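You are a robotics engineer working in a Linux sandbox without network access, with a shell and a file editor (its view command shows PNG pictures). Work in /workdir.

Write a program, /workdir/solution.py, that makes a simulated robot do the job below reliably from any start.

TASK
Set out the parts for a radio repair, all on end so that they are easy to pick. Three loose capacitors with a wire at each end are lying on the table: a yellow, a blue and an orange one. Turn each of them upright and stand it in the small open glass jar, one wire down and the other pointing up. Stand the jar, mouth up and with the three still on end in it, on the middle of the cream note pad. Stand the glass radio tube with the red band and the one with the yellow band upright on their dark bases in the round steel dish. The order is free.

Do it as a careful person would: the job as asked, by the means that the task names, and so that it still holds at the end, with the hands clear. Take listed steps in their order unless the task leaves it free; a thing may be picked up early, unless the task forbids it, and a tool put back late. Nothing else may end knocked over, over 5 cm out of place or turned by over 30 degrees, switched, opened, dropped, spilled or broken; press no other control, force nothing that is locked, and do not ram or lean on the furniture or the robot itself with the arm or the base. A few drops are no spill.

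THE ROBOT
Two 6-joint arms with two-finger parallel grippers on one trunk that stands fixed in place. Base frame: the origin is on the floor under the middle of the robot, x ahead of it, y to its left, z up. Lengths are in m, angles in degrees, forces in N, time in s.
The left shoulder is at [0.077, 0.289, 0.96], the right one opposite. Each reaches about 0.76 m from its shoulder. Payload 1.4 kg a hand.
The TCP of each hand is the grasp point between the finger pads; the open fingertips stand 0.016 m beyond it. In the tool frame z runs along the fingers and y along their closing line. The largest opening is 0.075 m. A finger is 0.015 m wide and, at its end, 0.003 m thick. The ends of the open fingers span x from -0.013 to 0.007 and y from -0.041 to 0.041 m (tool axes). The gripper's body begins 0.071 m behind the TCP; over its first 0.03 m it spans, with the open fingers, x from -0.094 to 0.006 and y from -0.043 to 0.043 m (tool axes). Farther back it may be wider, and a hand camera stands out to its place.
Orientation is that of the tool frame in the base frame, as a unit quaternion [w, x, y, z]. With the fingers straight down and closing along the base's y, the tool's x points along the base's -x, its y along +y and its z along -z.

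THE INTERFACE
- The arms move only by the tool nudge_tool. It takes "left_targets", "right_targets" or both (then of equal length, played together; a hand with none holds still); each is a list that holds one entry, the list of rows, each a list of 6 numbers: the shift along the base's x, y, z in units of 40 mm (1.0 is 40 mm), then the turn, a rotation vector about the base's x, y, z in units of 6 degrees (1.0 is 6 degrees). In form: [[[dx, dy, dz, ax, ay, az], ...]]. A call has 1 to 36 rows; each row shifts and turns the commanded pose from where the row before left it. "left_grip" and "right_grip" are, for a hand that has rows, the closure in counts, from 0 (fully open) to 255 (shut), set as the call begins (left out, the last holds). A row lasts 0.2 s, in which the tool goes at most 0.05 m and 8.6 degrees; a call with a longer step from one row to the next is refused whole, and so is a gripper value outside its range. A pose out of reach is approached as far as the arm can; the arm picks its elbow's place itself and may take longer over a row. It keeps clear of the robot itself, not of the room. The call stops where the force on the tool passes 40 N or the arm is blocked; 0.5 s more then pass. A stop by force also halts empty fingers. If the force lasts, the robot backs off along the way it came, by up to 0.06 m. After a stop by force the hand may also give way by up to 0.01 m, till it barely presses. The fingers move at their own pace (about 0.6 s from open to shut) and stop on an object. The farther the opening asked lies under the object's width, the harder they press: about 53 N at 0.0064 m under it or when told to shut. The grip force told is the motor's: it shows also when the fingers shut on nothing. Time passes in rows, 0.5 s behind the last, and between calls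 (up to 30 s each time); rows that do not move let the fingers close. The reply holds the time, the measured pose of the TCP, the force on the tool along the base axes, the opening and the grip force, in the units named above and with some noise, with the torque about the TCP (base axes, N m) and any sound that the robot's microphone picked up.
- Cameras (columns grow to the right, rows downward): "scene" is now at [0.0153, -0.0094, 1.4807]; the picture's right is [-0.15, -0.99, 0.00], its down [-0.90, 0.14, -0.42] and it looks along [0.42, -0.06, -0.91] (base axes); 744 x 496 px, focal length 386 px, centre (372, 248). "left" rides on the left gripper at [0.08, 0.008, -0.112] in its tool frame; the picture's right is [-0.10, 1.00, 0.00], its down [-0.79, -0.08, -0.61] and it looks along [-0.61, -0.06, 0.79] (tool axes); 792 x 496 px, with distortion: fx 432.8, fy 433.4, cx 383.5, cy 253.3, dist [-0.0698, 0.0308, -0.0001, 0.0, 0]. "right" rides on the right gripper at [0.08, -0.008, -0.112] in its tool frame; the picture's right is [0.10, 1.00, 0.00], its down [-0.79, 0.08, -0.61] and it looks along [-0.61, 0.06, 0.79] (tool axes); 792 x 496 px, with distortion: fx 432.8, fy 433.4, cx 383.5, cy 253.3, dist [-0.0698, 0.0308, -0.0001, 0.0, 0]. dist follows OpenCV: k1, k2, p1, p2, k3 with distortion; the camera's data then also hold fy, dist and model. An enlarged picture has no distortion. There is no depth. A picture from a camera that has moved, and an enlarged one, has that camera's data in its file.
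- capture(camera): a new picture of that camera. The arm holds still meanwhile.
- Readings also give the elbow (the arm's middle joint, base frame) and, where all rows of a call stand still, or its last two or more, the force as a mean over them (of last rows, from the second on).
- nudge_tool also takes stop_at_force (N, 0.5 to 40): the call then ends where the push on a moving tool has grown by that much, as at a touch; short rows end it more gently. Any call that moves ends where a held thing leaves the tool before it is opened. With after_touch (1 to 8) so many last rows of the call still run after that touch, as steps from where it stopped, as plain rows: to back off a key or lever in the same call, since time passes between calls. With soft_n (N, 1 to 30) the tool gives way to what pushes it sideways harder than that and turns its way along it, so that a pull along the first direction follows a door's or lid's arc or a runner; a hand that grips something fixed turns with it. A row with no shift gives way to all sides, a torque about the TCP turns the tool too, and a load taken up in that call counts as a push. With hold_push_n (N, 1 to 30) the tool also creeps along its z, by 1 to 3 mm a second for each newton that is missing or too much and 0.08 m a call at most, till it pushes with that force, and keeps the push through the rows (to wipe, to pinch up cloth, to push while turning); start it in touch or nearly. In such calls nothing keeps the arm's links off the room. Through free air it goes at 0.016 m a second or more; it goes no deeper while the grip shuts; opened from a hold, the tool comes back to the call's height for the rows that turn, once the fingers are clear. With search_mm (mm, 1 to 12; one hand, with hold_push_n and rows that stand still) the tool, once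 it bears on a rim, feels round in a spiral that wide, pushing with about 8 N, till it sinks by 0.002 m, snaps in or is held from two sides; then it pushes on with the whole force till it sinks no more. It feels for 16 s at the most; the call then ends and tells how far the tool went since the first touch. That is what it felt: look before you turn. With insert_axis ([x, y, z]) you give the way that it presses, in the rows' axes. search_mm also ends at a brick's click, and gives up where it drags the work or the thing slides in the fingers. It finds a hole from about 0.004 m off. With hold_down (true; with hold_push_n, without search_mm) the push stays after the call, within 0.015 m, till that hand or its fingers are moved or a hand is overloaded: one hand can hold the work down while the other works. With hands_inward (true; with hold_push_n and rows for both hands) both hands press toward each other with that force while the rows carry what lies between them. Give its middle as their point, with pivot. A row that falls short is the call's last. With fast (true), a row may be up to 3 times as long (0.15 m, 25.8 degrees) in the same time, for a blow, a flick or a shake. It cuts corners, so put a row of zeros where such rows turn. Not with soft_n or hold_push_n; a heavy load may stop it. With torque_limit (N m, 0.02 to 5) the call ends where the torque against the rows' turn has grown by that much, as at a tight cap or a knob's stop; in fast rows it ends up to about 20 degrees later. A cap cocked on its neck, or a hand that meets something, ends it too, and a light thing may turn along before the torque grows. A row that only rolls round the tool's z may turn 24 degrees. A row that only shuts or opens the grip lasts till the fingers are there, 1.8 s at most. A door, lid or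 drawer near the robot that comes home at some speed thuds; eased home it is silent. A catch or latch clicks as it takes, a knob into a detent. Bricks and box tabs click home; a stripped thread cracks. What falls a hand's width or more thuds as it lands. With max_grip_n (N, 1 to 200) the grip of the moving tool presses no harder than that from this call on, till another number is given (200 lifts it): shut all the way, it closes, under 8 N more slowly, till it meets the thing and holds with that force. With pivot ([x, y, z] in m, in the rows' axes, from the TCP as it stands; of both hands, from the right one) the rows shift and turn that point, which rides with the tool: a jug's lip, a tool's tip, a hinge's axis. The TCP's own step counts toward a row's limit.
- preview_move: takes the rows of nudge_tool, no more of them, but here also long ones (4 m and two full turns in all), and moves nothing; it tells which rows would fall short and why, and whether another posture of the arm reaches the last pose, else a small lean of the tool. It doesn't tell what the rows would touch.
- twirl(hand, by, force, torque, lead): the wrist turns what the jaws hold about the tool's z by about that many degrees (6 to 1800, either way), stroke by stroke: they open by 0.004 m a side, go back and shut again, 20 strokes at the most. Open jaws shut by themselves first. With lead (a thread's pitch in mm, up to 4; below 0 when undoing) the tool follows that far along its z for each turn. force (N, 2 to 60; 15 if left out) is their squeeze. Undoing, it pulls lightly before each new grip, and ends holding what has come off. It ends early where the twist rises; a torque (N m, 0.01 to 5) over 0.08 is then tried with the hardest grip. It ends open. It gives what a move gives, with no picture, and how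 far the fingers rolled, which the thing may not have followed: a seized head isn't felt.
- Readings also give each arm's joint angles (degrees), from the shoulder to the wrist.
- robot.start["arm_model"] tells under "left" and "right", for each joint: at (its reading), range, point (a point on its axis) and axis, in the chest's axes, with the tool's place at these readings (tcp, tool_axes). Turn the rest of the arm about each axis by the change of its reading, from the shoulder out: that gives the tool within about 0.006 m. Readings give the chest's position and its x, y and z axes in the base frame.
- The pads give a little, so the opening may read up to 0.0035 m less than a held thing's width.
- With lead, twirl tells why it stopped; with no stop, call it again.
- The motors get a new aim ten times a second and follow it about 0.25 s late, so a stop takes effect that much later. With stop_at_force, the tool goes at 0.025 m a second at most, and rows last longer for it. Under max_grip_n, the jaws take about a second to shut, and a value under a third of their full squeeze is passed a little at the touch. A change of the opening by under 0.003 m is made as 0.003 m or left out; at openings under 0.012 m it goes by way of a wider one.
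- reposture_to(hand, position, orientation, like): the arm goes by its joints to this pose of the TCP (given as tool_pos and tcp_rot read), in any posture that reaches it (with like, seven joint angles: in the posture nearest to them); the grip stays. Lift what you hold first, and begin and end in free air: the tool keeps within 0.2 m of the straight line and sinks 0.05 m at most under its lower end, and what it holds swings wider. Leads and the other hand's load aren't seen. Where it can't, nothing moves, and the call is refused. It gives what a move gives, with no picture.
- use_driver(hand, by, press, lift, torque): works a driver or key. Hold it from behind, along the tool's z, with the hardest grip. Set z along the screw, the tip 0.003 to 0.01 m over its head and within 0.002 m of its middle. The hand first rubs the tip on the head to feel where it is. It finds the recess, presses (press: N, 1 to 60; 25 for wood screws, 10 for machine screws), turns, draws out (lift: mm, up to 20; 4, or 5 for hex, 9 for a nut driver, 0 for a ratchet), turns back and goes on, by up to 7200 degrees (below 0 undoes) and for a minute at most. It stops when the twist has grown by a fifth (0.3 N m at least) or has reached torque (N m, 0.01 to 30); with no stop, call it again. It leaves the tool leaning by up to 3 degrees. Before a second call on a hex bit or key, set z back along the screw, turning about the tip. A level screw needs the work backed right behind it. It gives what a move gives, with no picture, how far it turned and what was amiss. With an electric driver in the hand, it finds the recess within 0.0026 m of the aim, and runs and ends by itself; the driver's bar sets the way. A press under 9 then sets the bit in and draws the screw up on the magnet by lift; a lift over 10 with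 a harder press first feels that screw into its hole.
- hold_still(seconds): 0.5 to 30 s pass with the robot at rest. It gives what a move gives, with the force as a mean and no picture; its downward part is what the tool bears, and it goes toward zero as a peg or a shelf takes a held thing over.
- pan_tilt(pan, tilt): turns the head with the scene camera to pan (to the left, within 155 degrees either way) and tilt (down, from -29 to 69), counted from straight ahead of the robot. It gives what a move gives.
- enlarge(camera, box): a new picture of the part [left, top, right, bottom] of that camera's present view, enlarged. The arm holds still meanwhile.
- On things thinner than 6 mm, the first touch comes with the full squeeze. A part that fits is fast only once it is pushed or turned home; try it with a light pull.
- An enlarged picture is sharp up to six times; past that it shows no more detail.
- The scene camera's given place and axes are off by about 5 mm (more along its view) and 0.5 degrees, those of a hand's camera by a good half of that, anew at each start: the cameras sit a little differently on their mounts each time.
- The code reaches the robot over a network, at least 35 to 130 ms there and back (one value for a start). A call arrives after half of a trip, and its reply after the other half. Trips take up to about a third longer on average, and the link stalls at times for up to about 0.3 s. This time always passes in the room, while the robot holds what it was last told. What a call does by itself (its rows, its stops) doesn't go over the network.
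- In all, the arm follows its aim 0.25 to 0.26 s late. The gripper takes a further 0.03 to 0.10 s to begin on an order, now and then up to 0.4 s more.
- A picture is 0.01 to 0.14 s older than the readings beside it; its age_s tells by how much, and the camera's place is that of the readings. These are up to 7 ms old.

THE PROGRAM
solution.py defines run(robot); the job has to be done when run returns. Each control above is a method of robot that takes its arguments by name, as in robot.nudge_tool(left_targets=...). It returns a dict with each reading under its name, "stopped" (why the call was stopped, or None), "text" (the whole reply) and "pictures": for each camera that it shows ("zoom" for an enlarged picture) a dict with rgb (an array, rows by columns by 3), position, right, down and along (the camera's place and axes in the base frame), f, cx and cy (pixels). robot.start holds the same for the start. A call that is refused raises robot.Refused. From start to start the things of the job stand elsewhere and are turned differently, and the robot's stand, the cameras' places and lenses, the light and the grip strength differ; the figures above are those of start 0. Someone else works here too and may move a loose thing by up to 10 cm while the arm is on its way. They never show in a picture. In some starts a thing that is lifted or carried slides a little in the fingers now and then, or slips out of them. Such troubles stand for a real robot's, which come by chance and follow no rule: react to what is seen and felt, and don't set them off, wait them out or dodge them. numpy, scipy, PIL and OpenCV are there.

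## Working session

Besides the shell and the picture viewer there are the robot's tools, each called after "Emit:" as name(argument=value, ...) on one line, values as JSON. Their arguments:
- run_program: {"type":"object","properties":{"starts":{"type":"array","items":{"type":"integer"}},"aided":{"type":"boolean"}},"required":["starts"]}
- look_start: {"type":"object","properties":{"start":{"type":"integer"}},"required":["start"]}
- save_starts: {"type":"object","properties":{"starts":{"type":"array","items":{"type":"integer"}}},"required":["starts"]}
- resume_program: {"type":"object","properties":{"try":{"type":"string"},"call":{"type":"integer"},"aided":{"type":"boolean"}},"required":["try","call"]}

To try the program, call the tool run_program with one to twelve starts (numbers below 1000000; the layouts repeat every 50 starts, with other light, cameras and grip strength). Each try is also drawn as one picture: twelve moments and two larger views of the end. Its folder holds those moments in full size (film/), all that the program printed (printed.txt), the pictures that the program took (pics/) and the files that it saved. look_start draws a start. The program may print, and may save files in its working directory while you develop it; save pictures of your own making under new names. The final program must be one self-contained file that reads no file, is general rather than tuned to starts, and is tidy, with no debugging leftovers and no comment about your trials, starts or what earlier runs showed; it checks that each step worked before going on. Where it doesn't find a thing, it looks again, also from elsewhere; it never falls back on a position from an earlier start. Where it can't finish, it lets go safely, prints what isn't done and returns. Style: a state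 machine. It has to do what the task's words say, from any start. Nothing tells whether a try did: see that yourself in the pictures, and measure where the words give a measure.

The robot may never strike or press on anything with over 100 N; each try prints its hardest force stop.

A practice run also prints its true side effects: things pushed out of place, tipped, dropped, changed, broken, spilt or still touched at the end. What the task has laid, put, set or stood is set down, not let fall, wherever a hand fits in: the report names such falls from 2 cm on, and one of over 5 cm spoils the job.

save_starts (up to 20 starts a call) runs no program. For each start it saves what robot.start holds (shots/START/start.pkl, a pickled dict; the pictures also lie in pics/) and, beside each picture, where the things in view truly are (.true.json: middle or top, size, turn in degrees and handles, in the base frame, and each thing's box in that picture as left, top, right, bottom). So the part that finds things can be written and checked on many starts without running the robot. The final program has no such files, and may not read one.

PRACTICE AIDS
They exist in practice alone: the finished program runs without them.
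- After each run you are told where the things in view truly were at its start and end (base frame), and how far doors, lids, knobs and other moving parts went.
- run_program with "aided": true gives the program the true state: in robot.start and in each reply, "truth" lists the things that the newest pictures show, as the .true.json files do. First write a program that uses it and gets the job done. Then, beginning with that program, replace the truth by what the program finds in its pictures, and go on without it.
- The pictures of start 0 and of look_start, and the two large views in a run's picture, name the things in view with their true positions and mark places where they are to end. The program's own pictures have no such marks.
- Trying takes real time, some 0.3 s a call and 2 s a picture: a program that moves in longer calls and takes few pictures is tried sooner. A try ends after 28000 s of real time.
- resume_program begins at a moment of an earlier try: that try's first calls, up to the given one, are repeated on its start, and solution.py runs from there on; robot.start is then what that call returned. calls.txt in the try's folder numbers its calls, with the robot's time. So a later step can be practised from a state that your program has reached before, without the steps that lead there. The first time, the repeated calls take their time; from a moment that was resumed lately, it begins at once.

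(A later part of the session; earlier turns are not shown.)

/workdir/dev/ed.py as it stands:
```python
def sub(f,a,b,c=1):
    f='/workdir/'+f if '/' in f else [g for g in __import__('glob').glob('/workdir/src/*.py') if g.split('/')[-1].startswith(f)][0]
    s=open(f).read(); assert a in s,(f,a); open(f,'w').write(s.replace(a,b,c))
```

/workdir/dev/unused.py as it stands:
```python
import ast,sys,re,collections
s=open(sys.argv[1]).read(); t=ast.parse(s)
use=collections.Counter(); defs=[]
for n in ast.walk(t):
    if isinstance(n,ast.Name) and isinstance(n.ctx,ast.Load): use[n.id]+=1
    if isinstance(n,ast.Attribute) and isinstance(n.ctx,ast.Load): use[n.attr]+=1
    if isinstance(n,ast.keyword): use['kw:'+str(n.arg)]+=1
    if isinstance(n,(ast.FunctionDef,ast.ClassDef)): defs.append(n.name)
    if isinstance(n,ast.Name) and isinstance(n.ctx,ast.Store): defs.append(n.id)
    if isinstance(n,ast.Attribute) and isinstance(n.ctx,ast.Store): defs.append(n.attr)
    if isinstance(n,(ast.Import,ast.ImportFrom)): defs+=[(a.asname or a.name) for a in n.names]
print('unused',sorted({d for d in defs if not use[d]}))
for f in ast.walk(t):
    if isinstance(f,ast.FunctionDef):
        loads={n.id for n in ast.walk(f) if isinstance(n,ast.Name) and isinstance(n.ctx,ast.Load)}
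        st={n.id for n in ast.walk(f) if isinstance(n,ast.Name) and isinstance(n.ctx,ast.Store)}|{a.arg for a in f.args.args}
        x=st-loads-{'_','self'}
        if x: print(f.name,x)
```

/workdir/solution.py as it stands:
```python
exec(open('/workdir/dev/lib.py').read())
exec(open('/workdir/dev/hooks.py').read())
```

```bash
cd /workdir && cat src/f_*.py src/g_*.py
```

```text
# ---------------------------------------------------------------- moving an arm

FAST, CAREFUL, GENTLE = 30 * MM, 12 * MM, 4 * MM  # the way of one row


def tool_as_read(reply, side):
    quaternion = np.roll(reply[f"{side}_tcp_rot"], -1)
    return Pose(np.array(reply[f"{side}_tool_pos"]), Rotation.from_quat(quaternion).as_matrix())


class Arm:
    """Moves one arm. Each joint is led by its friction, so that it comes to rest where it should."""

    FRICTION = DEG * np.array([0.12, 0.6, 0.33, 0.13, 0.22, 0.2])
    STILL = [[0.0] * 6]

    def __init__(self, robot, side, chain, world):
        self.robot, self.side, self.chain, self.world = robot, side, chain, world
        self.slack = np.zeros(6)
        self._read(robot.start)

    def _read(self, reply):
        self.q = self.chain.inverse(tool_as_read(reply, self.side))
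        if self.q is None:
            self.q = np.radians(reply[f"{self.side}_joint angles"])[self.chain.moving]
        self.width = reply[f"{self.side}_width"]

    @property
    def posture(self):
        return Posture(self.q, np.clip(self.slack / self.FRICTION, -1, 1))

    @property
    def pose(self):
        return self.world.tool(self.side, self.posture)

    def _nudge(self, rows, **options):
        try:
            reply = self.robot.nudge_tool(**{f"{self.side}_targets": [rows]}, **options)
        except self.robot.Refused as refusal:
            raise Setback(f"the {self.side} arm refused a move: {refusal}") from refusal
        self._read(reply)
        if reply["stopped"]:
            self.slack = np.zeros(6)
            raise Setback(f"the {self.side} arm stopped: {reply['stopped']}")

    def _paced(self, path, step):
        """The path, resampled to rows that set off and end softly."""
        poses = [self.chain.forward(q)[0] for q in path]
        efforts = [max(np.linalg.norm(b.p - a.p), a.angle_to(b) * FAST / (5 * DEG))
                   for a, b in zip(poses, poses[1:])]
        marks = np.r_[0, np.cumsum(efforts) + 1e-9]
        count = int(marks[-1] / step) + 2
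        speeds = np.minimum(np.minimum(np.arange(1, count + 1), np.arange(count, 0, -1)) / 2, 1)
        spots = np.r_[0, np.cumsum(speeds)] / speeds.sum() * marks[-1]
        return np.column_stack([np.interp(spots, marks, joint) for joint in path.T])

    def follow(self, path, step, pressing=False):
        """Goes through these joint angles; raises a Setback where it is stopped or falls short."""
        path = self._paced(np.vstack([self.q, path]), step)
        moving = np.ptp(path, axis=0) > 0.06 * DEG
        commands = [self.chain.forward(self.q + self.slack)[0]]
        for before, after in zip(path, path[1:]):
            self.slack = np.where(moving & (after != before), self.FRICTION * np.sign(after - before), self.slack)
            commands.append(self.chain.forward(after + self.slack)[0])
        rows = [np.r_[(b.p - a.p) / (40 * MM), turn_vector(b.R @ a.R.T) / (6 * DEG)].tolist()
                for a, b in zip(commands, commands[1:])] + 2 * self.STILL
        for first in range(0, len(rows), 36):
            self._nudge(rows[first:first + 36])
        self.slack += path[-1] - self.q
        if not pressing:
            self._learn_offset()
        if np.linalg.norm(self.chain.forward(path[-1])[0].p - self.chain.forward(self.q)[0].p) > 25 * MM:
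            raise Setback(f"the {self.side} arm fell short of its aim")

    def _learn_offset(self):
        """In free air, what a joint lags beyond its friction is an offset that later commands keep."""
        self.slack = np.clip(self.slack, -self.FRICTION, self.FRICTION)

    def line_to(self, pose, step, pressing=False):
        play = self.posture.play
        path = [self.world.joints_for(self.side, spot, play) for spot in self.pose.line_to(pose)]
        if any(q is None for q in path):
            raise Setback(f"the {self.side} arm cannot reach that far")
        self.follow(path, step, pressing)

    def settle_at(self, pose, step=CAREFUL, within=2 * MM):
        """Goes straight to a pose and takes out what is left of the error."""
        for _ in range(3):
            if np.linalg.norm(self.pose.p - pose.p) < within and self.pose.angle_to(pose) < 2 * DEG:
                return
            self.line_to(pose, step)

    def feel_to(self, pose, within):
        """A short move on which something may be in the way; returns whether the hand got there."""
        way = unit(pose.p - self.pose.p)
        for beyond in (0.0, 2 * MM):
            self.line_to(pose.shifted(way * beyond), CAREFUL / 2, pressing=True)
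            short = (pose.p - self.pose.p) @ way
            if short < within - MM:
                break
        if short < 3 * MM:
            self._learn_offset()
        return short < within

    def touch_down(self, pose, reach=16 * MM):
        """Lowers the hand to a pose, and on past it, until it is held up; it then presses lightly."""
        for depth in np.arange(4 * MM, reach, 3 * MM):
            self.line_to(pose.shifted(-UP * depth), GENTLE, pressing=True)
            if self.pose.p[2] - (pose.p[2] - depth) > 2.5 * MM:
                return
        raise Setback(f"the {self.side} hand felt nothing under it")

    def open_to(self, width):
        closure = int(np.clip(round(255 * (1 - width / OPEN)), 0, 255))
        self._nudge(5 * self.STILL, **{f"{self.side}_grip": closure})

    def grip(self, force):
        self._nudge(9 * self.STILL, max_grip_n=force, **{f"{self.side}_grip": 255})


# ---------------------------------------------------------------- the bench as it is seen

class Bench:
    """Takes the pictures and keeps what is known of the things."""

    SURVEY_FOCAL = 900

    def __init__(self, robot):
        self.robot = robot
        start = robot.start
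        chest = pose_from(start["chest position"], *start["chest axes"])
        self.chains = {side: Chain(start["arm_model"][side], chest) for side in SIDES}
        self.mounts = {side: tool_as_read(start, side).inverse() @ camera_of(start["pictures"][side])
                       for side in SIDES}
        self.things = things_of_the_job()
        self.capacitors, self.tubes = self.things[:3], self.things[4:6]
        self.jar, self.pad, self.dish = self.things[3], self.things[6], self.things[7]
        self.world = World(self.chains, self.mounts, self.things)
        self.samples = {side: [start["pictures"][side]] for side in SIDES}
        self.head_white = None
        self.clutter, self.room = np.zeros((0, 3)), None
        self.missed_in_jar = []

    # -- what is known

    def pose(self, thing):
        return self.world.pose(thing)

    def on_bench(self):
        return [thing for thing in self.things if thing.frame is not None and not thing.holder]

    def cloud(self, thing):
        return self.pose(thing).apply(thing.surface)

    def stands(self, thing):
        return thing in self.on_bench() and abs(self.pose(thing).axis[2]) > 0.7

    def off_pad(self, place):
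        """The shortest level way from the note pad to a place."""
        if self.pad.frame is None:
            return np.ones(3)
        pad = self.pose(self.pad)
        local = pad.inverse().apply(place) * [1, 1, 0]
        return pad.R @ (local - np.clip(local, -PAD_SIZE / 2, PAD_SIZE / 2))

    def floor(self, place):
        """The height over the bench of what a thing at this place rests on."""
        if self.dish.frame is not None and flat_distance(place, self.pose(self.dish).p) < DISH_RIM[1]:
            return DISH_FLOOR[0]
        return 0.0 if self.off_pad(place).any() else PAD_SIZE[2]

    def stood(self, thing, place):
        """The pose of a thing that stands at a place; it tilts if only its foot's side is on the pad."""
        away, foot = self.off_pad(place), thing.profile[0, 1]
        if not 0 < np.linalg.norm(away) < foot:
            return standing(place, height=self.floor(place))
        slope = PAD_SIZE[2] / (np.linalg.norm(away) + foot)
        return Pose(standing(place, height=slope * foot).p, axes_along(UP + unit(away) * slope))

    def in_jar(self, thing):
        return (thing.kind == "capacitor" and self.stands(thing) and self.stands(self.jar)
                and flat_distance(self.pose(thing).p, self.pose(self.jar).p) < 25 * MM)

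    def hangs(self, pose):
        """Whether a capacitor at this pose in the jar is caught with its lower wire clear of the floor."""
        return pose.p[2] - self.pose(self.jar).p[2] > JAR_FLOOR + WIRE_END + 5 * MM

    def riders(self, thing):
        """What goes along when this thing is moved."""
        return [other for other in self.capacitors if thing is self.jar and self.in_jar(other)]

    def rest(self, thing, pose, doubt=5 * MM):
        """Notes that a thing stands or lies at about this pose."""
        if thing.kind == "capacitor" and abs(pose.axis[2]) > 0.7:
            height, tilt = 8 * MM if self.hangs(pose) else 1.5 * MM, 6 * DEG
        elif thing.kind == "capacitor" or pose.axis[2] > 0.999:
            height, tilt = 0.25 * MM, 0.3 * DEG
        else:
            height, tilt = 0.5 * MM, 3 * DEG
        self.world.put(thing, pose, np.r_[doubt, doubt, height, tilt, tilt, 6 * DEG])

    def settled(self, thing, pose):
        """The pose that a thing comes to when it is let go just over a level floor."""
        if abs(pose.axis[2]) > 0.7 and thing.kind != "capacitor":
            return self.stood(thing, pose.p)
        return lying(pose.p, heading_of(pose.axis), self.floor(pose.p) + thing.width / 2)

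    # -- pictures

    def head_view(self):
        """The whole bench, from two enlargements of the head camera's picture."""
        scene = self.robot.start["pictures"]["scene"]
        height, width = np.array(scene["rgb"].shape[:2]) * scene["f"] / self.SURVEY_FOCAL
        tiles = [self.robot.enlarge(camera="scene", box=[left, scene["cy"] - height / 2, left + width,
                                                         scene["cy"] + height / 2])["pictures"]["zoom"]
                 for left in (scene["cx"] - width, scene["cx"])]
        if self.head_white is None:
            self.head_white = white_of(tiles)
        return Sighting(self.world, View(stitched(*tiles), self.head_white))

    def hand_view(self, arm, wanted=()):
        picture = self.robot.capture(camera=arm.side)["pictures"][arm.side]
        if len(self.samples[arm.side]) < 5:
            self.samples[arm.side].append(picture)
        view = View(picture, white_of(self.samples[arm.side]))
        view.side, view.width, view.posture = arm.side, arm.width, arm.posture
        return Sighting(self.world, view, wanted)

    def look(self, arm, wanted=(), fingertips=False):
        """Corrects the estimate by a picture of the hand's camera; returns (found, missed)."""
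        held = [thing for thing in self.things if thing.holder == arm.side]
        return self.hand_view(arm, wanted).match(self.on_bench() + held + [None] * fingertips)

    def look_into_jar(self, arm):
        """Finds anew how the capacitors lean in the jar, which shifts whenever one of them is touched."""
        for thing in self.riders(self.jar):
            self.rest(thing, self.pose(thing), 4 * MM)
        self.world.loosen(self.jar, np.r_[3 * MM, 3 * MM, 0, 0, 0, 0])
        sighting = self.hand_view(arm)
        _, missed = sighting.match(self.on_bench())
        for thing in self.riders(self.jar):
            pose = Survey(sighting).find_in_jar(thing, self.pose(self.jar)) if thing in missed else None
            if pose is not None:
                self.rest(thing, pose)
        _, self.missed_in_jar = sighting.match(self.on_bench())

    def find(self, survey, thing):
        if thing.kind == "pad":
            return survey.find_pad(thing)
        if thing.kind == "dish":
            return survey.find_dish(thing)
        if thing.kind == "jar":
            return survey.find_jar(thing, self.stood, self.floor)
        if thing.kind == "tube":
            return survey.find_tube(thing, self.floor)
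        if self.stands(self.jar):
            pose = survey.find_in_jar(thing, self.pose(self.jar))
            if pose is not None:
                return pose
        taken = [self.cloud(other) for other in self.tubes + [self.jar] if other in self.on_bench()]
        return survey.find_capacitor(thing, self.floor, taken)

    def lost(self):
        return [thing for thing in self.things if thing.frame is None]

    def search(self, sighting, things):
        """Forgets where these things were, and looks for them all over a view."""
        for thing in things:
            thing.frame = None
        for thing in reversed(self.things):
            if thing in things:
                sighting.refresh()
                pose = self.find(Survey(sighting), thing)
                if pose is not None:
                    self.rest(thing, pose)
        sighting.match(self.on_bench())

    def survey(self, arms_away=True):
        """Looks the bench over with the head camera; returns the things that are not where they were.

        The capacitors in the jar may hide each other, so one is given up only if a hand missed it, too.
        """
        sighting = self.head_view()
        before = self.world.snapshot()
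        _, missed = sighting.match(self.on_bench())
        self.world.restore(before)
        changed = self.lost() + missed + self.riders(self.jar) * (self.jar in missed)
        in_jar = {thing: self.pose(thing) for thing in self.riders(self.jar)
                  if self.jar not in missed and thing not in self.missed_in_jar}
        self.search(sighting, changed)
        for thing in set(in_jar) & set(self.lost()):
            self.rest(thing, in_jar[thing])
        if arms_away:
            self.clutter, self.room = Survey(sighting).clutter([self.cloud(thing) for thing in self.on_bench()])
        return changed
```

```bash
cd /workdir && cat src/h_*.py
```

```text
# ---------------------------------------------------------------- planning

# Where along its axis a thing is gripped, and how much wider than it the fingers stand.
GRIP_AT = {"capacitor": 9.5 * MM, "tube": 45 * MM, "jar": 27 * MM}
GAPE = {"capacitor": 18 * MM, "tube": 30 * MM, "jar": 26 * MM}
RELEASE_GAPE = {"capacitor": 6 * MM, "tube": 16 * MM, "jar": 20 * MM}
TIGHT_GAPE = 12 * MM

# A capacitor's distance from the jar's rim on its way in, and when it is let go.
RIM_GAPS = (5.5 * MM, 3.5 * MM)
LAST_RIM_GAP = 2 * MM

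OVER_ALL = TABLE + 125 * MM
OVER_JAR = 72 * MM
BACK = 45 * MM
FAR = 30 * MM


def hand_corners(width):
    return np.vstack([on_finger(FINGER, side, width) for side in (-1, 1)] + [HAND_BODY])


def lowest(pose, points):
    return pose.apply(points)[:, 2].min()


def hand_clearance(pose, width, cloud):
    """How far the gripper is from the nearest point of a cloud, up to FAR."""
    local = pose.inverse().apply(cloud)
    local = local[(np.abs(local - [0, 0, -0.1]) < [0.105 + FAR, 0.062 + FAR, 0.116 + FAR]).all(axis=1)]
    if not len(local):
        return FAR
    beside = np.column_stack([local[:, 0], np.abs(local[:, 1]) - width / 2, local[:, 2]])
    return min(FAR, FINGER_SOLID.distance(beside).min(), *(solid.distance(local).min() for solid in HAND_SOLIDS))


def thing_clearance(thing, pose, cloud):
    local = pose.inverse().apply(cloud[np.linalg.norm(cloud - pose.p, axis=1) < 0.1 + FAR])
    local = local[np.hypot(local[:, 0], local[:, 1]) < thing.width / 2 + FAR]
    return min(FAR, thing.distance(local).min()) if len(local) else FAR


def backed(pose, distance):
    return pose.shifted(-pose.axis * distance)


def rocked(thing, held):
    """How a held thing will stand in the tool frame once it is let go.

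    A jar that was taken lying leaves the hand no room over the bench, so it is set on its foot's far edge.
    """
    rock = np.clip(np.arctan2(held.axis[0], -held.axis[2]) - 34 * DEG, 0, 25 * DEG) * (thing.kind == "jar")
    edge = Pose(held.p + unit(UP - held.axis * held.axis[2]) * thing.profile[0, 1], np.eye(3))
    return edge @ Pose(np.zeros(3), turn(np.array([0, rock, 0]))) @ edge.inverse() @ held


@dataclass(frozen=True)
class Grasp:
    """A way to take a thing. On a lying one the heading counts from the way its axis points."""
    side: str
    thing: Thing
    heading: float
    tilt: float
    lean: float = 0.0
    lying: bool = False
    tight: bool = False

    @property
    def opening(self):
        return min(OPEN, self.thing.width + (TIGHT_GAPE if self.tight else GAPE[self.thing.kind]))

    def is_like(self, other):
        return ((self.side, self.thing) == (other.side, other.thing)
                and abs(wrap(self.heading - other.heading)) < 20 * DEG)

    def held_pose(self, pose):
        """The thing's pose, a capacitor's axis pointing to the end that is to go up."""
        if self.thing.kind == "capacitor" and self.lying and np.cos(self.heading) > 0:
            return Pose(pose.p, pose.R @ np.diag([1.0, -1.0, -1.0]))
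        return pose

    def tool_pose(self, pose):
        spot = self.held_pose(pose).apply(UP * GRIP_AT[self.thing.kind])
        if not self.lying:
            tool = Pose(spot, hand_axes(self.heading, self.tilt, self.lean))
            return backed(tool, 11 * MM) if self.thing.kind == "capacitor" else tool
        axes = hand_axes(heading_of(pose.axis) + self.heading, self.tilt, self.lean)
        depth = min(self.thing.width / 2, 12 * MM)
        tool = Pose(spot - axes @ [2 * MM, 0, 12 * MM], axes)
        tips = np.vstack([on_finger(FINGER[:4], side, self.thing.width) for side in (-1, 1)])
        return tool.shifted(UP * (spot[2] - depth - lowest(tool, tips)))

    def in_hand(self, tool, pose):
        """Where the thing comes to lie in the tool frame when the fingers close on it."""
        held = tool.inverse() @ self.held_pose(pose)
        axis = unit(held.axis * [1, 0, 1])
        spot = held.apply(UP * GRIP_AT[self.thing.kind]) * [1, 0, 1]
        return Pose(spot - axis * GRIP_AT[self.thing.kind], axes_along(axis, (0, 1, 0)))


@dataclass(frozen=True)
class Placing:
    """Where the tool brings a thing, from how far along which way, and its last step in the jar."""
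    tool: Pose
    rise: float
    score: float
    base: Thing
    way: np.ndarray
    to_rim: np.ndarray = None


class Planner:
    """Chooses grasps, places and paths that the arms can reach and that keep clear of all else."""

    def __init__(self, bench):
        self.bench, self.world = bench, bench.world
        self.failed_grasps, self.blocked_ways = [], []

    def cloud(self, near=None, without=()):
        parts = [self.bench.cloud(thing) for thing in self.bench.on_bench() if thing not in without]
        cloud = np.vstack([self.bench.clutter] + parts)
        return cloud if near is None else cloud[flat_distance(cloud, near) < 0.3]

    def bearing(self, side, place):
        return heading_of(place - self.bench.chains[side].points[0])

    def room(self, side, *poses):
        """How far from their limits the joints stay in these poses; below zero out of reach."""
        least = np.inf
        for pose in poses:
            q = self.world.joints_for(side, pose)
            least = min(least, -1.0 if q is None else self.bench.chains[side].room(q))
            if least < 0:
                break
        return least

    # -- grasps

    def _grasp_choices(self, side, thing, any_way):
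        """Grasps, each with a cost for how far it is from the best way to hold the thing."""
        pose = self.bench.pose(thing)
        if self.bench.in_jar(thing):
            for heading, tilt in itertools.product(np.arange(0, 360, 15) * DEG, (-30, -15, 0, 15)):
                lean = np.arctan2(pose.axis @ level(heading - 90 * DEG), pose.axis[2])
                yield Grasp(side, thing, heading, tilt * DEG, lean, tight=True), abs(tilt) / 150
            return
        if self.bench.stands(thing):
            for off, tilt in itertools.product(range(-90, 91, 15), (20, 30, 40, 48, 56)):
                yield (Grasp(side, thing, self.bearing(side, pose.p) + off * DEG, tilt * DEG),
                       abs(tilt - 32) / 60 + abs(off) / 300)
            return
        ends = (0, 180) if thing.kind == "capacitor" or any_way else (180,)
        tilts = (0, 15, 30, 45) if any_way else (35, 40, 46)
        skews = (0, -15, 15, -28, 28) if any_way else (0, -12, 12)
        leans, tights = (0, -8, 8, -16, 16), (False, True) if any_way else (False,)
        for end, tilt, skew, lean, tight in itertools.product(ends, tilts, skews, leans, tights):
            yield (Grasp(side, thing, (end + skew) * DEG, tilt * DEG, lean * DEG, lying=True, tight=tight),
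                   abs(tilt - 40) / 100 + abs(skew) / 30 + (lean / 15) ** 2 + tight)

    def grasps(self, side, thing, any_way=False):
        """The grasps that can be made, with their scores, the best first."""
        pose = self.bench.pose(thing)
        others, own = self.cloud(pose.p, [thing, self.bench.pad]), self.bench.cloud(thing)
        rated = []
        for grasp, cost in self._grasp_choices(side, thing, any_way):
            tool = grasp.tool_pose(pose)
            sweep = [tool, backed(tool, BACK / 2), backed(tool, BACK), tool.shifted(UP * 30 * MM)]
            room = self.room(side, *sweep)
            if room < 2 * DEG or lowest(tool, HAND_SOLIDS[-1].points) < TABLE + 12 * MM:
                continue
            clear = min(hand_clearance(spot, grasp.opening, others) for spot in sweep)
            cost += 0.5 * sum(grasp.is_like(other) for other in self.failed_grasps)
            if clear > 2 * MM and hand_clearance(tool, grasp.opening, own) > 0:
                rated.append((min(clear / (12 * MM), 1.2) + min(room / (30 * DEG), 0.5) - cost, grasp))
        return sorted(rated, key=lambda pair: -pair[0])

    # -- places

    def _spun(self, side, held, place, axis, spins):
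        """The reachable tool poses that bring the held thing's origin and axis there."""
        axes, from_thing = axes_along(axis, UP if abs(axis[2]) < 0.7 else (1, 0, 0)), held.inverse()
        for spin in spins:
            tool = Pose(place, axes @ turn(UP * spin * DEG)) @ from_thing
            if tool.axis[2] < -0.3:
                room = self.room(side, tool)
                if room > DEG:
                    yield tool, min(room / (30 * DEG), 0.5)

    def _set_down(self, side, thing, held, spots, base=None, rise=20 * MM):
        """The best way to set a thing down at one of the spots: (origin, axis, cost)."""
        cloud = self.cloud(spots[0][0] if base else None, [thing, self.bench.pad] + self.bench.riders(thing))
        opening, best = min(OPEN, thing.width + RELEASE_GAPE[thing.kind]), None
        for place, axis, cost in spots:
            near = cloud[flat_distance(cloud, place) < 0.3]
            final, spins = (rocked(thing, held), range(0, 360, 15)) if abs(axis[2]) > 0.7 else (held, (90, 270))
            for tool, ease in self._spun(side, final, place, axis, spins):
                sweep = [tool, tool.shifted(UP * rise / 2), tool.shifted(UP * rise), backed(tool, BACK)]
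                if self.room(side, *sweep[2:]) < 0 or lowest(tool, HAND_BODY) < TABLE + 10 * MM:
                    continue
                clear = min(thing_clearance(thing, tool @ held, near),
                            *(hand_clearance(spot, opening, near) for spot in sweep))
                score = (min(clear / (12 * MM), 1.2) + ease - cost
                         - 0.1 * abs(wrap(heading_of(tool.axis) - self.bearing(side, place))))
                if clear > 3 * MM and (best is None or score > best.score):
                    best = Placing(tool, rise, score, base, UP)
        return best

    def on_pad(self, side, thing, held):
        middle = self.bench.pose(self.bench.pad).apply(UP * PAD_SIZE[2])
        return self._set_down(side, thing, held, [(middle, UP, 0.0)], self.bench.pad)

    def in_dish(self, side, thing, held):
        middle = self.bench.pose(self.bench.dish).p + UP * DISH_FLOOR[0]
        outward = self.bearing(side, middle)
        spots = [(middle + level(outward + off * DEG) * 27 * MM, UP, abs(off) / 400)
                 for off in range(-180, 180, 30)]
        return self._set_down(side, thing, held, spots, self.bench.dish, rise=45 * MM)

    def _ways_into_jar(self, side, thing, held, azimuths):
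        """Placings with the capacitor leaning to the rim and as low as the hand fits, by azimuth."""
        jar = self.bench.jar
        place, glass = self.bench.pose(jar), self.bench.cloud(jar)
        around = self.cloud(place.p, [thing, jar, self.bench.pad] + self.bench.riders(jar))
        opening = thing.width + RELEASE_GAPE[thing.kind]
        for (index, azimuth), gap in itertools.product(enumerate(azimuths), RIM_GAPS):
            slot, to_rim = leaning(thing, place, azimuth, gap=gap), level(azimuth) * (gap - LAST_RIM_GAP)
            for tool, ease in self._spun(side, held, slot.p, slot.axis, range(0, 360, 15)):
                at_rim = tool.shifted(to_rim)
                drops = list(itertools.dropwhile(
                    lambda drop: hand_clearance(at_rim.shifted(slot.axis * drop), opening, glass) < 3 * MM,
                    np.arange(2, 13, 2) * MM))
                if not drops or self.room(side, tool.shifted(slot.axis * OVER_JAR)) < 0:
                    continue
                low = tool.shifted(slot.axis * drops[0])
                clear = min(hand_clearance(low, opening, around),
                            lowest(low, hand_corners(opening)) - TABLE - 6 * MM)
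                if clear <= 4 * MM:
                    continue
                failures = sum(abs(wrap(azimuth - heading_of(way.way))) < 30 * DEG
                               and angle_between(tool.axis, way.tool.axis) < 30 * DEG for way in self.blocked_ways)
                for drop in drops:
                    score = min(clear / (12 * MM), 1.0) + ease - drop / (9 * MM) - failures
                    raised = tool.shifted(slot.axis * drop)
                    yield index, gap, Placing(raised, OVER_JAR - drop, score, jar, slot.axis, to_rim)

    def in_jar(self, side, thing, held):
        """The way in that keeps best clear of those that are in, and leaves room for those to come."""
        bench, azimuths = self.bench, np.arange(0, 360, 20) * DEG
        ways = list(self._ways_into_jar(side, thing, held, azimuths))
        if not ways:
            return None
        slots, rim_gaps, placings = zip(*ways)
        slots = np.array(slots)
        to_thing = [(placing.tool @ held).inverse() for placing in placings]
        shifts, turns = np.array([pose.p for pose in to_thing]), np.array([pose.R.T for pose in to_thing])
        fingers = [held.inverse().apply(on_finger(FINGER, sign, thing.width + MM)) for sign in (-1, 1)]
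        swept = [Convex(np.vstack([points, points + UP * OVER_JAR])) for points in fingers]
        body, jar = thing.body.points, bench.pose(bench.jar)

        def scores(cloud):
            local = cloud[cloud[:, 2] > jar.p[2] + 28 * MM] @ turns + shifts[:, None]
            girth = np.interp(local[..., 2], body[:, 2].min() - [6 * MM, 0.0], [0.0, thing.width / 2])
            gaps = np.min([flat_distance(local, 0) - girth] + [solid.distance(local) for solid in swept], axis=0)
            gaps = np.minimum(gaps.min(axis=1, initial=FAR), rim_gaps)
            return [placing.score for placing in placings] + gaps / (2 * MM)

        inmates = bench.riders(bench.jar)
        now = scores(np.vstack([np.zeros((0, 3))] + [bench.cloud(other) for other in inmates]))
        later = np.full(len(azimuths), now.max())
        if len(inmates) < 2:
            beside = np.array([np.minimum(now, scores(leaning(thing, jar, azimuth).apply(thing.surface)))
                               for azimuth in azimuths])
            later = beside.max(axis=1)
            if not inmates:
                last = np.minimum(beside[:, None], beside[None]).max(axis=2)
                later = np.minimum(beside, last[:, slots]).max(axis=1)
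            later = (np.roll(later, 1) + later + np.roll(later, -1)) / 3
        best = np.argmax(np.minimum(now, later[slots]) + 0.5 * (now + later[slots]))
        return replace(placings[best], score=now[best])

    def at_goal(self, side, thing, held):
        return {"capacitor": self.in_jar, "tube": self.in_dish, "jar": self.on_pad}[thing.kind](side, thing, held)

    def can_finish(self, side, thing, held):
        if thing.kind == "capacitor":
            return any(self._ways_into_jar(side, thing, held, np.arange(0, 360, 90) * DEG))
        return self.at_goal(side, thing, held) is not None

    def goal_of(self, thing):
        return {"capacitor": self.bench.jar, "tube": self.bench.dish, "jar": self.bench.pad}[thing.kind]

    def finisher(self, thing):
        """The arm that stands nearer to where the thing is to go."""
        return "left" if self.bench.pose(self.goal_of(thing)).p[1] > 0 else "right"

    def on_free_spot(self, side, thing, held):
        """A free place on the bench from which the finishing arm can take the thing well."""
        finisher = self.finisher(thing)
        shoulder = self.bench.chains[finisher].points[0]
        rows, columns = np.nonzero(self.bench.room[::15, ::15] > 45 * MM)
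        places = on_map(15 * rows, 15 * columns)
        known = np.vstack([self.bench.cloud(other) for other in self.bench.on_bench() if other is not thing])
        space = cKDTree(known[:, :2]).query(places[:, :2])[0]
        costs = (np.abs(flat_distance(places, shoulder) - 0.42) / 0.1 - np.minimum(space, 0.1) / 0.05
                 + np.maximum(flat_distance(places, self.bench.chains[side].points[0]) - 0.45, 0) / 0.1)
        costs[(space < 45 * MM) | (flat_distance(places, shoulder) > 0.56)] = np.inf
        spots = []
        for index in np.argsort(costs)[:60:4]:
            place, cost = places[index], costs[index] + 2
            if np.isinf(cost) or self.bench.floor(place):
                continue
            outward = self.bearing(finisher, place)
            if thing.kind != "capacitor":
                spots.append((place, UP, cost))
            if thing.kind == "capacitor" or abs(held.axis[2]) < 0.75:
                for off in range(-180, 180, 30):
                    askew = min(abs(off), 180 - abs(off)) if thing.kind == "capacitor" else 100 + 2 * abs(off)
                    spots.append((place + UP * thing.width / 2, -level(outward + off * DEG), cost + askew / 100))
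        return self._set_down(side, thing, held, spots) if spots else None

    def _detour(self, thing, least):
        """The best grasp, of those that score over `least`, by which to bring a thing to a free spot."""
        pose, kinds = self.bench.pose(thing), {}
        for side in SIDES:
            for score, grasp in self.grasps(side, thing, any_way=True):
                if score > least:
                    kinds.setdefault((side, grasp.tilt, np.cos(grasp.heading) > 0), (score, grasp))
        rated = []
        for score, grasp in kinds.values():
            placing = self.on_free_spot(grasp.side, thing, grasp.in_hand(grasp.tool_pose(pose), pose))
            if placing:
                rated.append((2 * score + placing.score, grasp))
        return max(rated, key=lambda pair: pair[0], default=(None, None))[1]

    def choose_grasp(self, thing):
        """A grasp, or None, and whether it brings the thing to its goal or only to a better place."""
        pose, finisher = self.bench.pose(thing), self.finisher(thing)
        top, direct = -np.inf, None
        for side in sorted(SIDES, key=lambda side: side != finisher):
            tried = set()
            for score, grasp in self.grasps(side, thing):
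                if score > top and grasp.tilt not in tried:
                    tried.add(grasp.tilt)
                    if self.can_finish(side, thing, grasp.in_hand(grasp.tool_pose(pose), pose)):
                        top, direct = score, grasp
            if top > 0.6:
                return direct, True
        detour = self._detour(thing, top + 0.5)
        return (detour, False) if detour else (direct, True)

    # -- paths

    def vantage(self, side, choices):
        """A pose over all things from which the hand's camera sees a place: the first choice in reach."""
        for place, heading, tilt, lean in choices:
            axes = hand_axes(heading, tilt, lean)
            tool = Pose(place + axes[:, 0] * 25 * MM, axes)
            tool = backed(tool, (OVER_ALL - lowest(tool, hand_corners(OPEN))) / -tool.axis[2] + MM)
            if self.room(side, tool) > 2 * DEG and tool.p[0] > 0.2:
                return tool
        return None

    def beside(self, side, hover):
        """A pose near a hover from which the fingers do not hide what stands under the hover."""
        back = -hover.axis * [1, 1, 0]
        for lift, way in itertools.product((40 * MM, 15 * MM), (back, np.cross(back, UP), np.cross(UP, back))):
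            pose = hover.shifted(way * 88 * MM + UP * lift)
            if self.room(side, pose) > 0:
                return pose
        return hover

    def climb(self, side, q):
        """Postures that lift the tool by steps: straight up, drawn in, or else by the shoulder alone."""
        chain, path = self.bench.chains[side], [q]
        for _ in range(20):
            pose, least = self.world.tool(side, Posture(path[-1])), min(chain.room(path[-1]), 0.0)
            inward = -level(self.bearing(side, pose.p))
            steps = (self.world.joints_for(side, pose.shifted((UP + inward * pull) * 15 * MM))
                     for pull in (0.0, 0.5, 1.0))
            path.append(next((q for q in steps if q is not None and chain.room(q) >= least),
                             path[-1] + np.eye(6)[1] * chain.signs[1] * 2 * DEG))
        return path

    def _crossings(self, side, first, last):
        """The ways between two postures that the arm can go: straight, and by its joints."""
        chain = self.bench.chains[side]
        start, end = (self.world.tool(side, Posture(q)) for q in (first, last))
        straight = [self.world.joints_for(side, spot) for spot in start.line_to(end, 15 * MM, 5 * DEG)]
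        swung = list(np.linspace(first, last, 2 + int(np.abs(last - first).max() / (3 * DEG)))[1:])
        least = min(chain.room(first), chain.room(last), 0.0) - 2 * DEG
        return [path for path in (straight, swung) if all(q is not None and chain.room(q) > least for q in path)]

    def path(self, arm, goal, high=False):
        """Joint angles to a pose: up, across and down, as low as is clear, or over all things."""
        side = arm.side
        thing = next((thing for thing in self.bench.things if thing.holder == side), None)
        cloud = self.cloud(without=[self.bench.pad])
        corners = hand_corners(arm.width)

        def pose_at(q):
            return self.world.tool(side, Posture(q))

        def clearance(pose):
            gaps = [hand_clearance(pose, arm.width, cloud), lowest(pose, corners) - TABLE]
            if thing:
                held = pose @ self.world.pose(thing)
                gaps += [thing_clearance(thing, held, cloud), lowest(held, thing.surface) - TABLE]
            return min(gaps)

        def is_clear(path, margin, floor=0.0):
            return all(clearance(pose) > margin and lowest(pose, corners) > floor for pose in map(pose_at, path))

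        end = self.world.joints_for(side, goal)
        if end is None:
            raise Setback(f"the {side} arm cannot reach that far")
        climbs = [self.climb(side, q) for q in (arm.q, end)]
        heights = [np.array([pose_at(q).p[2] for q in climb]) for climb in climbs]
        at_ends = min(clearance(arm.pose), clearance(goal), 12 * MM) - 2 * MM
        for height in min(heights[0][0], heights[1][0]) + np.arange(-5 * MM, 0.3, 15 * MM):
            up, down = (climb[:1 + np.count_nonzero(levels < height)] for climb, levels in zip(climbs, heights))
            if not is_clear(down, at_ends):
                break
            short = np.linalg.norm(pose_at(down[-1]).p - pose_at(up[-1]).p) < 0.15
            for across in self._crossings(side, up[-1], down[-1]):
                if is_clear(across, at_ends if short else 12 * MM, (OVER_ALL - 5 * MM) * high):
                    return up[1:] + across + down[-2::-1]
        raise Setback(f"no clear path for the {side} arm")

    def part_over(self, arm, path, thing):
        """The first part of a path, as far as the hand stays higher than a thing."""
        top, corners = self.bench.cloud(thing)[:, 2].max() + 6 * MM, hand_corners(arm.width)
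        return list(itertools.takewhile(
            lambda q: lowest(self.world.tool(arm.side, Posture(q)), corners) > top, path))
```

```bash
cd /workdir && cat src/i_*.py
```

```text
# ---------------------------------------------------------------- the job

class Job:
    """The state machine. Each state is a method that returns the next state, or None at the end.

    prepare -> survey -> calibrate -> survey -> choose -> approach -> descend -> take -> grip
    -> carry -> set_down or insert -> release -> survey -> choose -> ... -> finish

    A survey that misses a thing leads to search. A failure in any state leads to recover, and
    from there to withdraw (the hand is empty), or to look_anew or put_back (it holds the thing).
    """

    PARKED = np.array([0.24, 0.5, 1.0])
    ASIDE = np.array([0.42, 0.55, 0.92])
    HEAD = {"pan": 0, "tilt": 57}
    TRIAL_VIEWS = [(0, 10, 0), (60, 25, 0), (115, -40, 0), (0, 0, 15), (-60, 25, 0), (-115, -40, 0)]
    GRIP_FORCE = {"capacitor": 20, "tube": 20, "jar": 25}
    MOST_TRIES, MOST_SEARCHES, MOST_SETBACKS = 8, 4, 30

    def __init__(self, robot):
        self.robot = robot
        self.bench = Bench(robot)
        self.world = self.bench.world
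        self.planner = Planner(self.bench)
        self.arms = {side: Arm(robot, side, self.bench.chains[side], self.world) for side in SIDES}
        self.tries = {thing: 0 for thing in self.bench.things}
        self.calibrations = self.searches = self.setbacks = self.failed_placings = 0
        self.calibrated = self.direct = False
        self.arm = self.thing = self.grasp = self.taken_at = self.held_width = self.placing = self.target = None

    def run(self):
        state = self.prepare
        while state:
            try:
                state = state()
            except Exception as failure:
                print(f"Setback: {failure}.")
                self.setbacks += 1
                state = self.recover if self.setbacks < self.MOST_SETBACKS + 5 else self.finish

    # -- what the states share

    def travel(self, arm, goal, step=FAST, high=False):
        arm.follow(self.planner.path(arm, goal, high), step)

    def park(self, arm):
        sign = SIDES[arm.side]
        pose = Pose(self.PARKED * [1, sign, 1], hand_axes(40 * DEG * sign))
        if np.linalg.norm(arm.pose.p - pose.p) > 0.05:
            self.arm = arm
            self.travel(arm, pose, high=True)

    def lift(self):
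        if self.arm and self.arm.pose.p[2] < self.PARKED[2]:
            self.arm.follow(self.planner.climb(self.arm.side, self.arm.q)[1:4], CAREFUL)

    def draw_out(self):
        """Lifts an upright capacitor along its own axis until its lower wire is over the jar."""
        arm, thing = self.arm, self.thing
        held = arm.pose @ self.bench.pose(thing)
        sunk = TABLE + OVER_JAR - lowest(held, thing.surface)
        if thing.kind == "capacitor" and held.axis[2] > 0.85 and sunk > 0:
            arm.line_to(arm.pose.shifted(held.axis * sunk), CAREFUL / 2)

    def expect(self, *things, glimpses=()):
        """Takes a picture with the working hand, which must show the things where they should be.

        The `glimpses` may be out of sight, but they must not be seen to be gone.
        """
        found, missed = self.bench.look(self.arm, things + glimpses)
        for thing in things + glimpses:
            if thing in missed or thing in things and thing not in found:
                raise Setback(f"the {thing.name} is not seen where it should be")

    def is_done(self, thing):
        bench, goal = self.bench, self.planner.goal_of(thing)
        if not (bench.stands(thing) and bench.stands(goal)):
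            return False
        if thing.kind == "capacitor":
            return bench.in_jar(thing) and not bench.hangs(bench.pose(thing))
        reach = 12 * MM if thing.kind == "jar" else 46 * MM
        return bench.pose(thing).axis[2] > 0.95 and flat_distance(bench.pose(thing).p, bench.pose(goal).p) < reach

    def undone(self):
        bench = self.bench
        order = bench.tubes + [bench.jar] + sorted(bench.capacitors, key=lambda thing: -thing.width)
        return [thing for thing in order if not self.is_done(thing)]

    def plan_placing(self):
        """Chooses where the held thing goes; the target is kept relative to what it is put on."""
        bench, planner, side, thing = self.bench, self.planner, self.arm.side, self.thing
        self.placing = planner.at_goal(side, thing, bench.pose(thing)) if self.direct else None
        self.placing = self.placing or planner.on_free_spot(side, thing, bench.pose(thing))
        if self.placing is None:
            raise Setback(f"there is no way to set the {thing.name} down")
        self.target = (self.placing.tool @ bench.pose(thing)).shifted(-self.anchor())

    def reach(self):
        """The tool pose that takes the thing, by the newest estimates."""
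        return self.grasp.tool_pose(self.bench.pose(self.thing))

    def anchor(self):
        return self.bench.pose(self.placing.base).p if self.placing.base else np.zeros(3)

    def aim(self, above=0.0):
        """The tool pose that holds the thing so far above its target, by the newest estimates."""
        target = self.target.shifted(self.anchor() + self.placing.way * above)
        return target @ self.bench.pose(self.thing).inverse()

    # -- looking

    def prepare(self):
        self.robot.pan_tilt(**self.HEAD)
        return self.survey

    def survey(self):
        self.thing = None
        for arm in self.arms.values():
            self.park(arm)
        changed = self.bench.survey()
        self.planner.failed_grasps = [grasp for grasp in self.planner.failed_grasps if grasp.thing not in changed]
        if not self.calibrated:
            self.calibrated = self.calibrations > (1 if changed else 0)
            if not self.calibrated:
                return self.calibrate
        if self.bench.lost() and self.searches < self.MOST_SEARCHES:
            return self.search
        return self.choose

    def calibrate(self):
        """Each hand looks at the things from several sides, which shows the errors of its arm."""
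        bench, planner = self.bench, self.planner
        self.calibrations += 1
        middle = np.mean([bench.pose(thing).p for thing in bench.on_bench()] + [(0.45, 0.0, TABLE)], axis=0)
        for side, arm in self.arms.items():
            self.arm = arm
            self.world.forget_arm(side)
            bearing = planner.bearing(side, middle + [0, 0.1 * SIDES[side], 0])
            places = [np.r_[arm.chain.points[0][:2], TABLE] + level(bearing) * reach
                      for reach in (0.42, 0.38, 0.34, 0.3)]
            for count, (off, tilt, lean) in enumerate(self.TRIAL_VIEWS):
                pose = planner.vantage(side, [(place, bearing + off * DEG, tilt * DEG, lean * DEG)
                                              for place in places])
                if pose is not None:
                    self.travel(arm, pose, high=True)
                    bench.look(arm, fingertips=count < 3)
            self.park(arm)
        return self.survey

    def search(self):
        """Looks for what the head camera does not find, with the hand cameras and from several places."""
        bench, planner = self.bench, self.planner
        self.searches += 1
        places = [bench.pose(thing).p for thing in (bench.jar, bench.dish) if thing.frame is not None]
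        places += [np.array([x, y, TABLE]) for y in (0.4, 0.15, -0.15, -0.4) for x in (0.38, 0.52)]
        for place in places:
            self.arm = arm = self.arms["left" if place[1] > 0 else "right"]
            heading = planner.bearing(arm.side, place) + (0, 60, -60, 30)[self.searches % 4] * DEG
            pose = planner.vantage(arm.side, [(place - level(heading) * back, heading, tilt * DEG, 0.0)
                                              for back in (0.0, 0.05) for tilt in (0, 15, 30)])
            if pose is None:
                continue
            for other in self.arms.values():
                if other is not arm:
                    self.park(other)
            arm.open_to(OPEN)
            self.travel(arm, pose, high=True)
            sighting = bench.hand_view(arm)
            sighting.match(bench.on_bench())
            bench.search(sighting, bench.lost())
            if not bench.lost():
                self.park(arm)
                return self.choose
        return self.survey

    def choose(self):
        """Takes up the first thing that is not done; one that has failed often waits for the others."""
        bench = self.bench
        if self.setbacks >= self.MOST_SETBACKS:
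            return self.finish
        for thing in sorted(self.undone(), key=lambda thing: self.tries[thing] // 3):
            goal = self.planner.goal_of(thing)
            if self.tries[thing] >= self.MOST_TRIES or thing in bench.lost() or not bench.stands(goal):
                continue
            self.grasp, self.direct = self.planner.choose_grasp(thing)
            if self.grasp:
                self.tries[thing] += 1
                self.thing, self.arm = thing, self.arms[self.grasp.side]
                return self.approach
        return self.finish

    # -- moving a thing

    def approach(self):
        arm, grasp, thing = self.arm, self.grasp, self.thing
        arm.open_to(grasp.opening)
        tool = self.reach()
        heading, bearing = heading_of(-tool.R[:, 0]), self.planner.bearing(arm.side, tool.p)
        vantage = self.planner.vantage(arm.side, [(tool.p, heading, grasp.tilt, grasp.lean)] + [
            (tool.p, way, tilt * DEG, 0.0) for way in (heading, bearing) for tilt in (15, 30, 45)])
        if vantage is not None:
            self.travel(arm, vantage, high=True)
            self.expect(thing)
        return self.survey if self.is_done(thing) else self.descend

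    def descend(self):
        """Comes down before the thing, with one more look while the hand is still higher than it."""
        arm, thing = self.arm, self.thing
        path = self.planner.path(arm, backed(self.reach(), BACK))
        over = self.planner.part_over(arm, path, thing)
        if 0 < len(over) < len(path):
            arm.follow(over, 1.5 * CAREFUL)
            self.expect(thing)
        self.travel(arm, backed(self.reach(), BACK), 1.5 * CAREFUL)
        self.expect(thing)
        return self.take

    def take(self):
        arm, thing = self.arm, self.thing
        arm.settle_at(backed(self.reach(), BACK), within=4 * MM)
        if self.grasp.lying and thing.kind != "jar":
            arm.line_to(self.reach().shifted(UP * 10 * MM), CAREFUL)
            self.expect(thing)
            arm.settle_at(self.reach().shifted(UP * 6 * MM), GENTLE)
            arm.touch_down(self.reach())
        else:
            arm.line_to(self.reach(), CAREFUL)
            self.expect(thing)
            arm.settle_at(self.reach(), GENTLE, within=2.5 * MM)
        return self.grip

    def grip(self):
        """Shuts the fingers; where a fingertip catches on the bench, once more a little higher."""
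        arm, thing = self.arm, self.thing
        for higher in (False, True):
            if higher:
                arm.line_to(arm.pose.shifted(UP * 2 * MM), GENTLE)
            self.taken_at = arm.pose
            arm.grip(self.GRIP_FORCE[thing.kind])
            if arm.width < thing.width + 3 * MM:
                break
        if not -5 * MM < arm.width - thing.width < 3 * MM:
            raise Setback(f"the fingers did not close on the {thing.name}")
        held = self.grasp.in_hand(self.taken_at, self.bench.pose(thing))
        for rider in self.bench.riders(thing):
            rider.frame = None
        self.world.put(thing, held, np.r_[MM, 0.5 * MM, MM, DEG, DEG, DEG], holder=arm.side)
        self.held_width, self.failed_placings, self.planner.blocked_ways = arm.width, 0, []
        self.draw_out()
        arm.line_to(arm.pose.shifted(UP * 25 * MM), CAREFUL)
        self.expect(thing)
        return self.carry

    def carry(self):
        self.plan_placing()
        hover, base = self.aim(self.placing.rise), self.placing.base
        if base is self.bench.jar:
            hover = self.planner.beside(self.arm.side, hover)
        self.travel(self.arm, hover, 1.5 * CAREFUL)
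        self.expect(self.thing, *filter(None, [base]))
        if base is not self.bench.jar:
            return self.set_down
        self.bench.look_into_jar(self.arm)
        return self.insert

    def set_down(self):
        arm, thing = self.arm, self.thing
        arm.settle_at(self.aim(self.placing.rise), within=4 * MM)
        arm.line_to(self.aim(10 * MM), CAREFUL)
        self.expect(thing)
        arm.settle_at(self.aim(6 * MM), GENTLE, within=5 * MM)
        arm.touch_down(self.aim())
        if arm.pose.p[2] - self.aim().p[2] > (6 + self.failed_placings) * MM:
            raise Setback(f"the {thing.name} came down on something")
        return self.release

    def insert(self):
        """Lowers a capacitor into the jar along its own axis, in short steps."""
        arm, thing, bench = self.arm, self.thing, self.bench
        self.plan_placing()
        if self.placing.base is not bench.jar:
            return self.carry
        self.travel(arm, self.aim(self.placing.rise), CAREFUL)
        self.expect(thing, glimpses=(bench.pad,))
        arm.settle_at(self.aim(self.placing.rise - 4 * MM), GENTLE)
        for above, within in MM * np.array([(48, 5), (37, 5), (26, 5), (16, 5), (8, 5), (0.5, 1.8)]):
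            arrived = arm.feel_to(self.aim(above), within)
            if not (arrived or above < 20 * MM and self.ease_past_rim(above, within)):
                self.planner.blocked_ways.append(self.placing)
                raise Setback(f"the {thing.name} met something on its way into the jar")
            if 10 * MM < above < 30 * MM:
                self.expect(thing, glimpses=(bench.pad,))
        arm.line_to(self.aim().shifted(self.placing.to_rim), GENTLE)
        return self.release

    def ease_past_rim(self, above, within):
        """Lifts a capacitor's body off the jar's rim and lowers it nearer to the middle."""
        self.target = self.target.shifted(-level(heading_of(self.placing.way)) * 4 * MM)
        self.arm.line_to(self.aim(above + 14 * MM), GENTLE)
        self.arm.settle_at(self.aim(above + 12 * MM), GENTLE)
        return self.arm.feel_to(self.aim(above), within)

    def release(self):
        arm, thing, bench = self.arm, self.thing, self.bench
        pose = arm.pose @ bench.pose(thing)
        arm.open_to(min(OPEN, thing.width + RELEASE_GAPE[thing.kind]))
        if self.placing.base is not bench.jar:
            bench.rest(thing, bench.settled(thing, pose), 2 * MM)
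            arm.line_to(backed(arm.pose, BACK), CAREFUL)
            bench.look(arm)
            return self.survey
        bench.rest(thing, leaning(thing, bench.pose(bench.jar), heading_of(pose.axis)))
        arm.line_to(arm.pose.shifted(self.placing.way * 58 * MM), CAREFUL / 2)
        self.travel(arm, self.planner.beside(arm.side, arm.pose.shifted(-UP * 25 * MM)))
        bench.look_into_jar(arm)
        return self.survey

    # -- when something goes wrong

    def recover(self):
        thing = self.thing
        if thing is None:
            self.lift()
            return self.survey
        if not thing.holder:
            self.planner.failed_grasps.append(self.grasp)
            return self.withdraw
        self.arm.grip(self.GRIP_FORCE[thing.kind])
        if self.arm.width < thing.width / 3:
            thing.holder = thing.frame = None
            return self.withdraw
        if abs(self.arm.width - self.held_width) > 3 * MM:
            self.taken_at = None
            return self.put_back
        self.failed_placings += 1
        self.direct &= self.failed_placings < 4
        return self.look_anew if self.failed_placings < 6 and self.setbacks < self.MOST_SETBACKS else self.put_back

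    def withdraw(self):
        """Frees the empty hand from whatever is between its fingers."""
        arm, thing, self.thing = self.arm, self.thing, None
        if arm.width < self.grasp.opening - 5 * MM:
            arm.open_to(min(self.grasp.opening, max(arm.width, thing.width) + RELEASE_GAPE[thing.kind]))
        arm.line_to(backed(arm.pose, 15 * MM).shifted(UP * 25 * MM), CAREFUL)
        return self.survey

    def look_anew(self):
        """Carries the held thing aside, so that the head camera sees where it is to go."""
        arm, bench, sign = self.arm, self.bench, SIDES[self.arm.side]
        self.draw_out()
        aside = Pose(self.ASIDE * [1, sign, 1], hand_axes(30 * DEG * sign, self.grasp.tilt))
        self.travel(arm, aside, 1.5 * CAREFUL)
        bench.survey(arms_away=False)
        self.direct &= bench.stands(self.planner.goal_of(self.thing))
        return self.carry

    def put_back(self):
        """Lowers the held thing by feel where it was taken or, failing that, where the hand is."""
        arm, taken_at, self.taken_at = self.arm, self.taken_at, None
        if taken_at:
            self.travel(arm, taken_at.shifted(UP * 25 * MM), 1.5 * CAREFUL)
        with suppress(Setback):
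            arm.touch_down(arm.pose, reach=arm.pose.p[2] - TABLE + 15 * MM)
        self.thing.holder = self.thing.frame = None
        return self.withdraw

    def finish(self):
        for thing in self.undone():
            print(f"Not done: the {thing.name} is not in its place.")


def run(robot):
    Job(robot).run()
```

```bash
cd /workdir && python3 - <<'E'
exec(open('/workdir/dev/ed.py').read())
sub('i', '''    from there to withdraw (the hand is empty), or to look_anew or put_back (it holds the thing).
''', '''    from there to withdraw (the hand is empty), or to look_anew or put_back (it holds the thing).
    A thing that a survey finds out of its place, or caught high in the jar, is taken up again.
''')
E
cat src/*.py > solution.py; awk 'length>115' solution.py; python3 dev/unused.py solution.py; python3 -m pyflakes solution.py 2>&1 | head; grep -nE "open\(|truth|pickle|imwrite|start [0-9]|run [0-9]|TODO|debug" solution.py; python3 -c "import ast;ast.parse(open('/workdir/solution.py').read())"; grep -n "print(" solution.py; cp solution.py keep/solution_037.py
```

```text
unused ['_', '__getitem__', '__init__', '__matmul__']
python3.13: No module named pyflakes
1822:                print(f"Setback: {failure}.")
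2154:            print(f"Not done: the {thing.name} is not in its place.")
```

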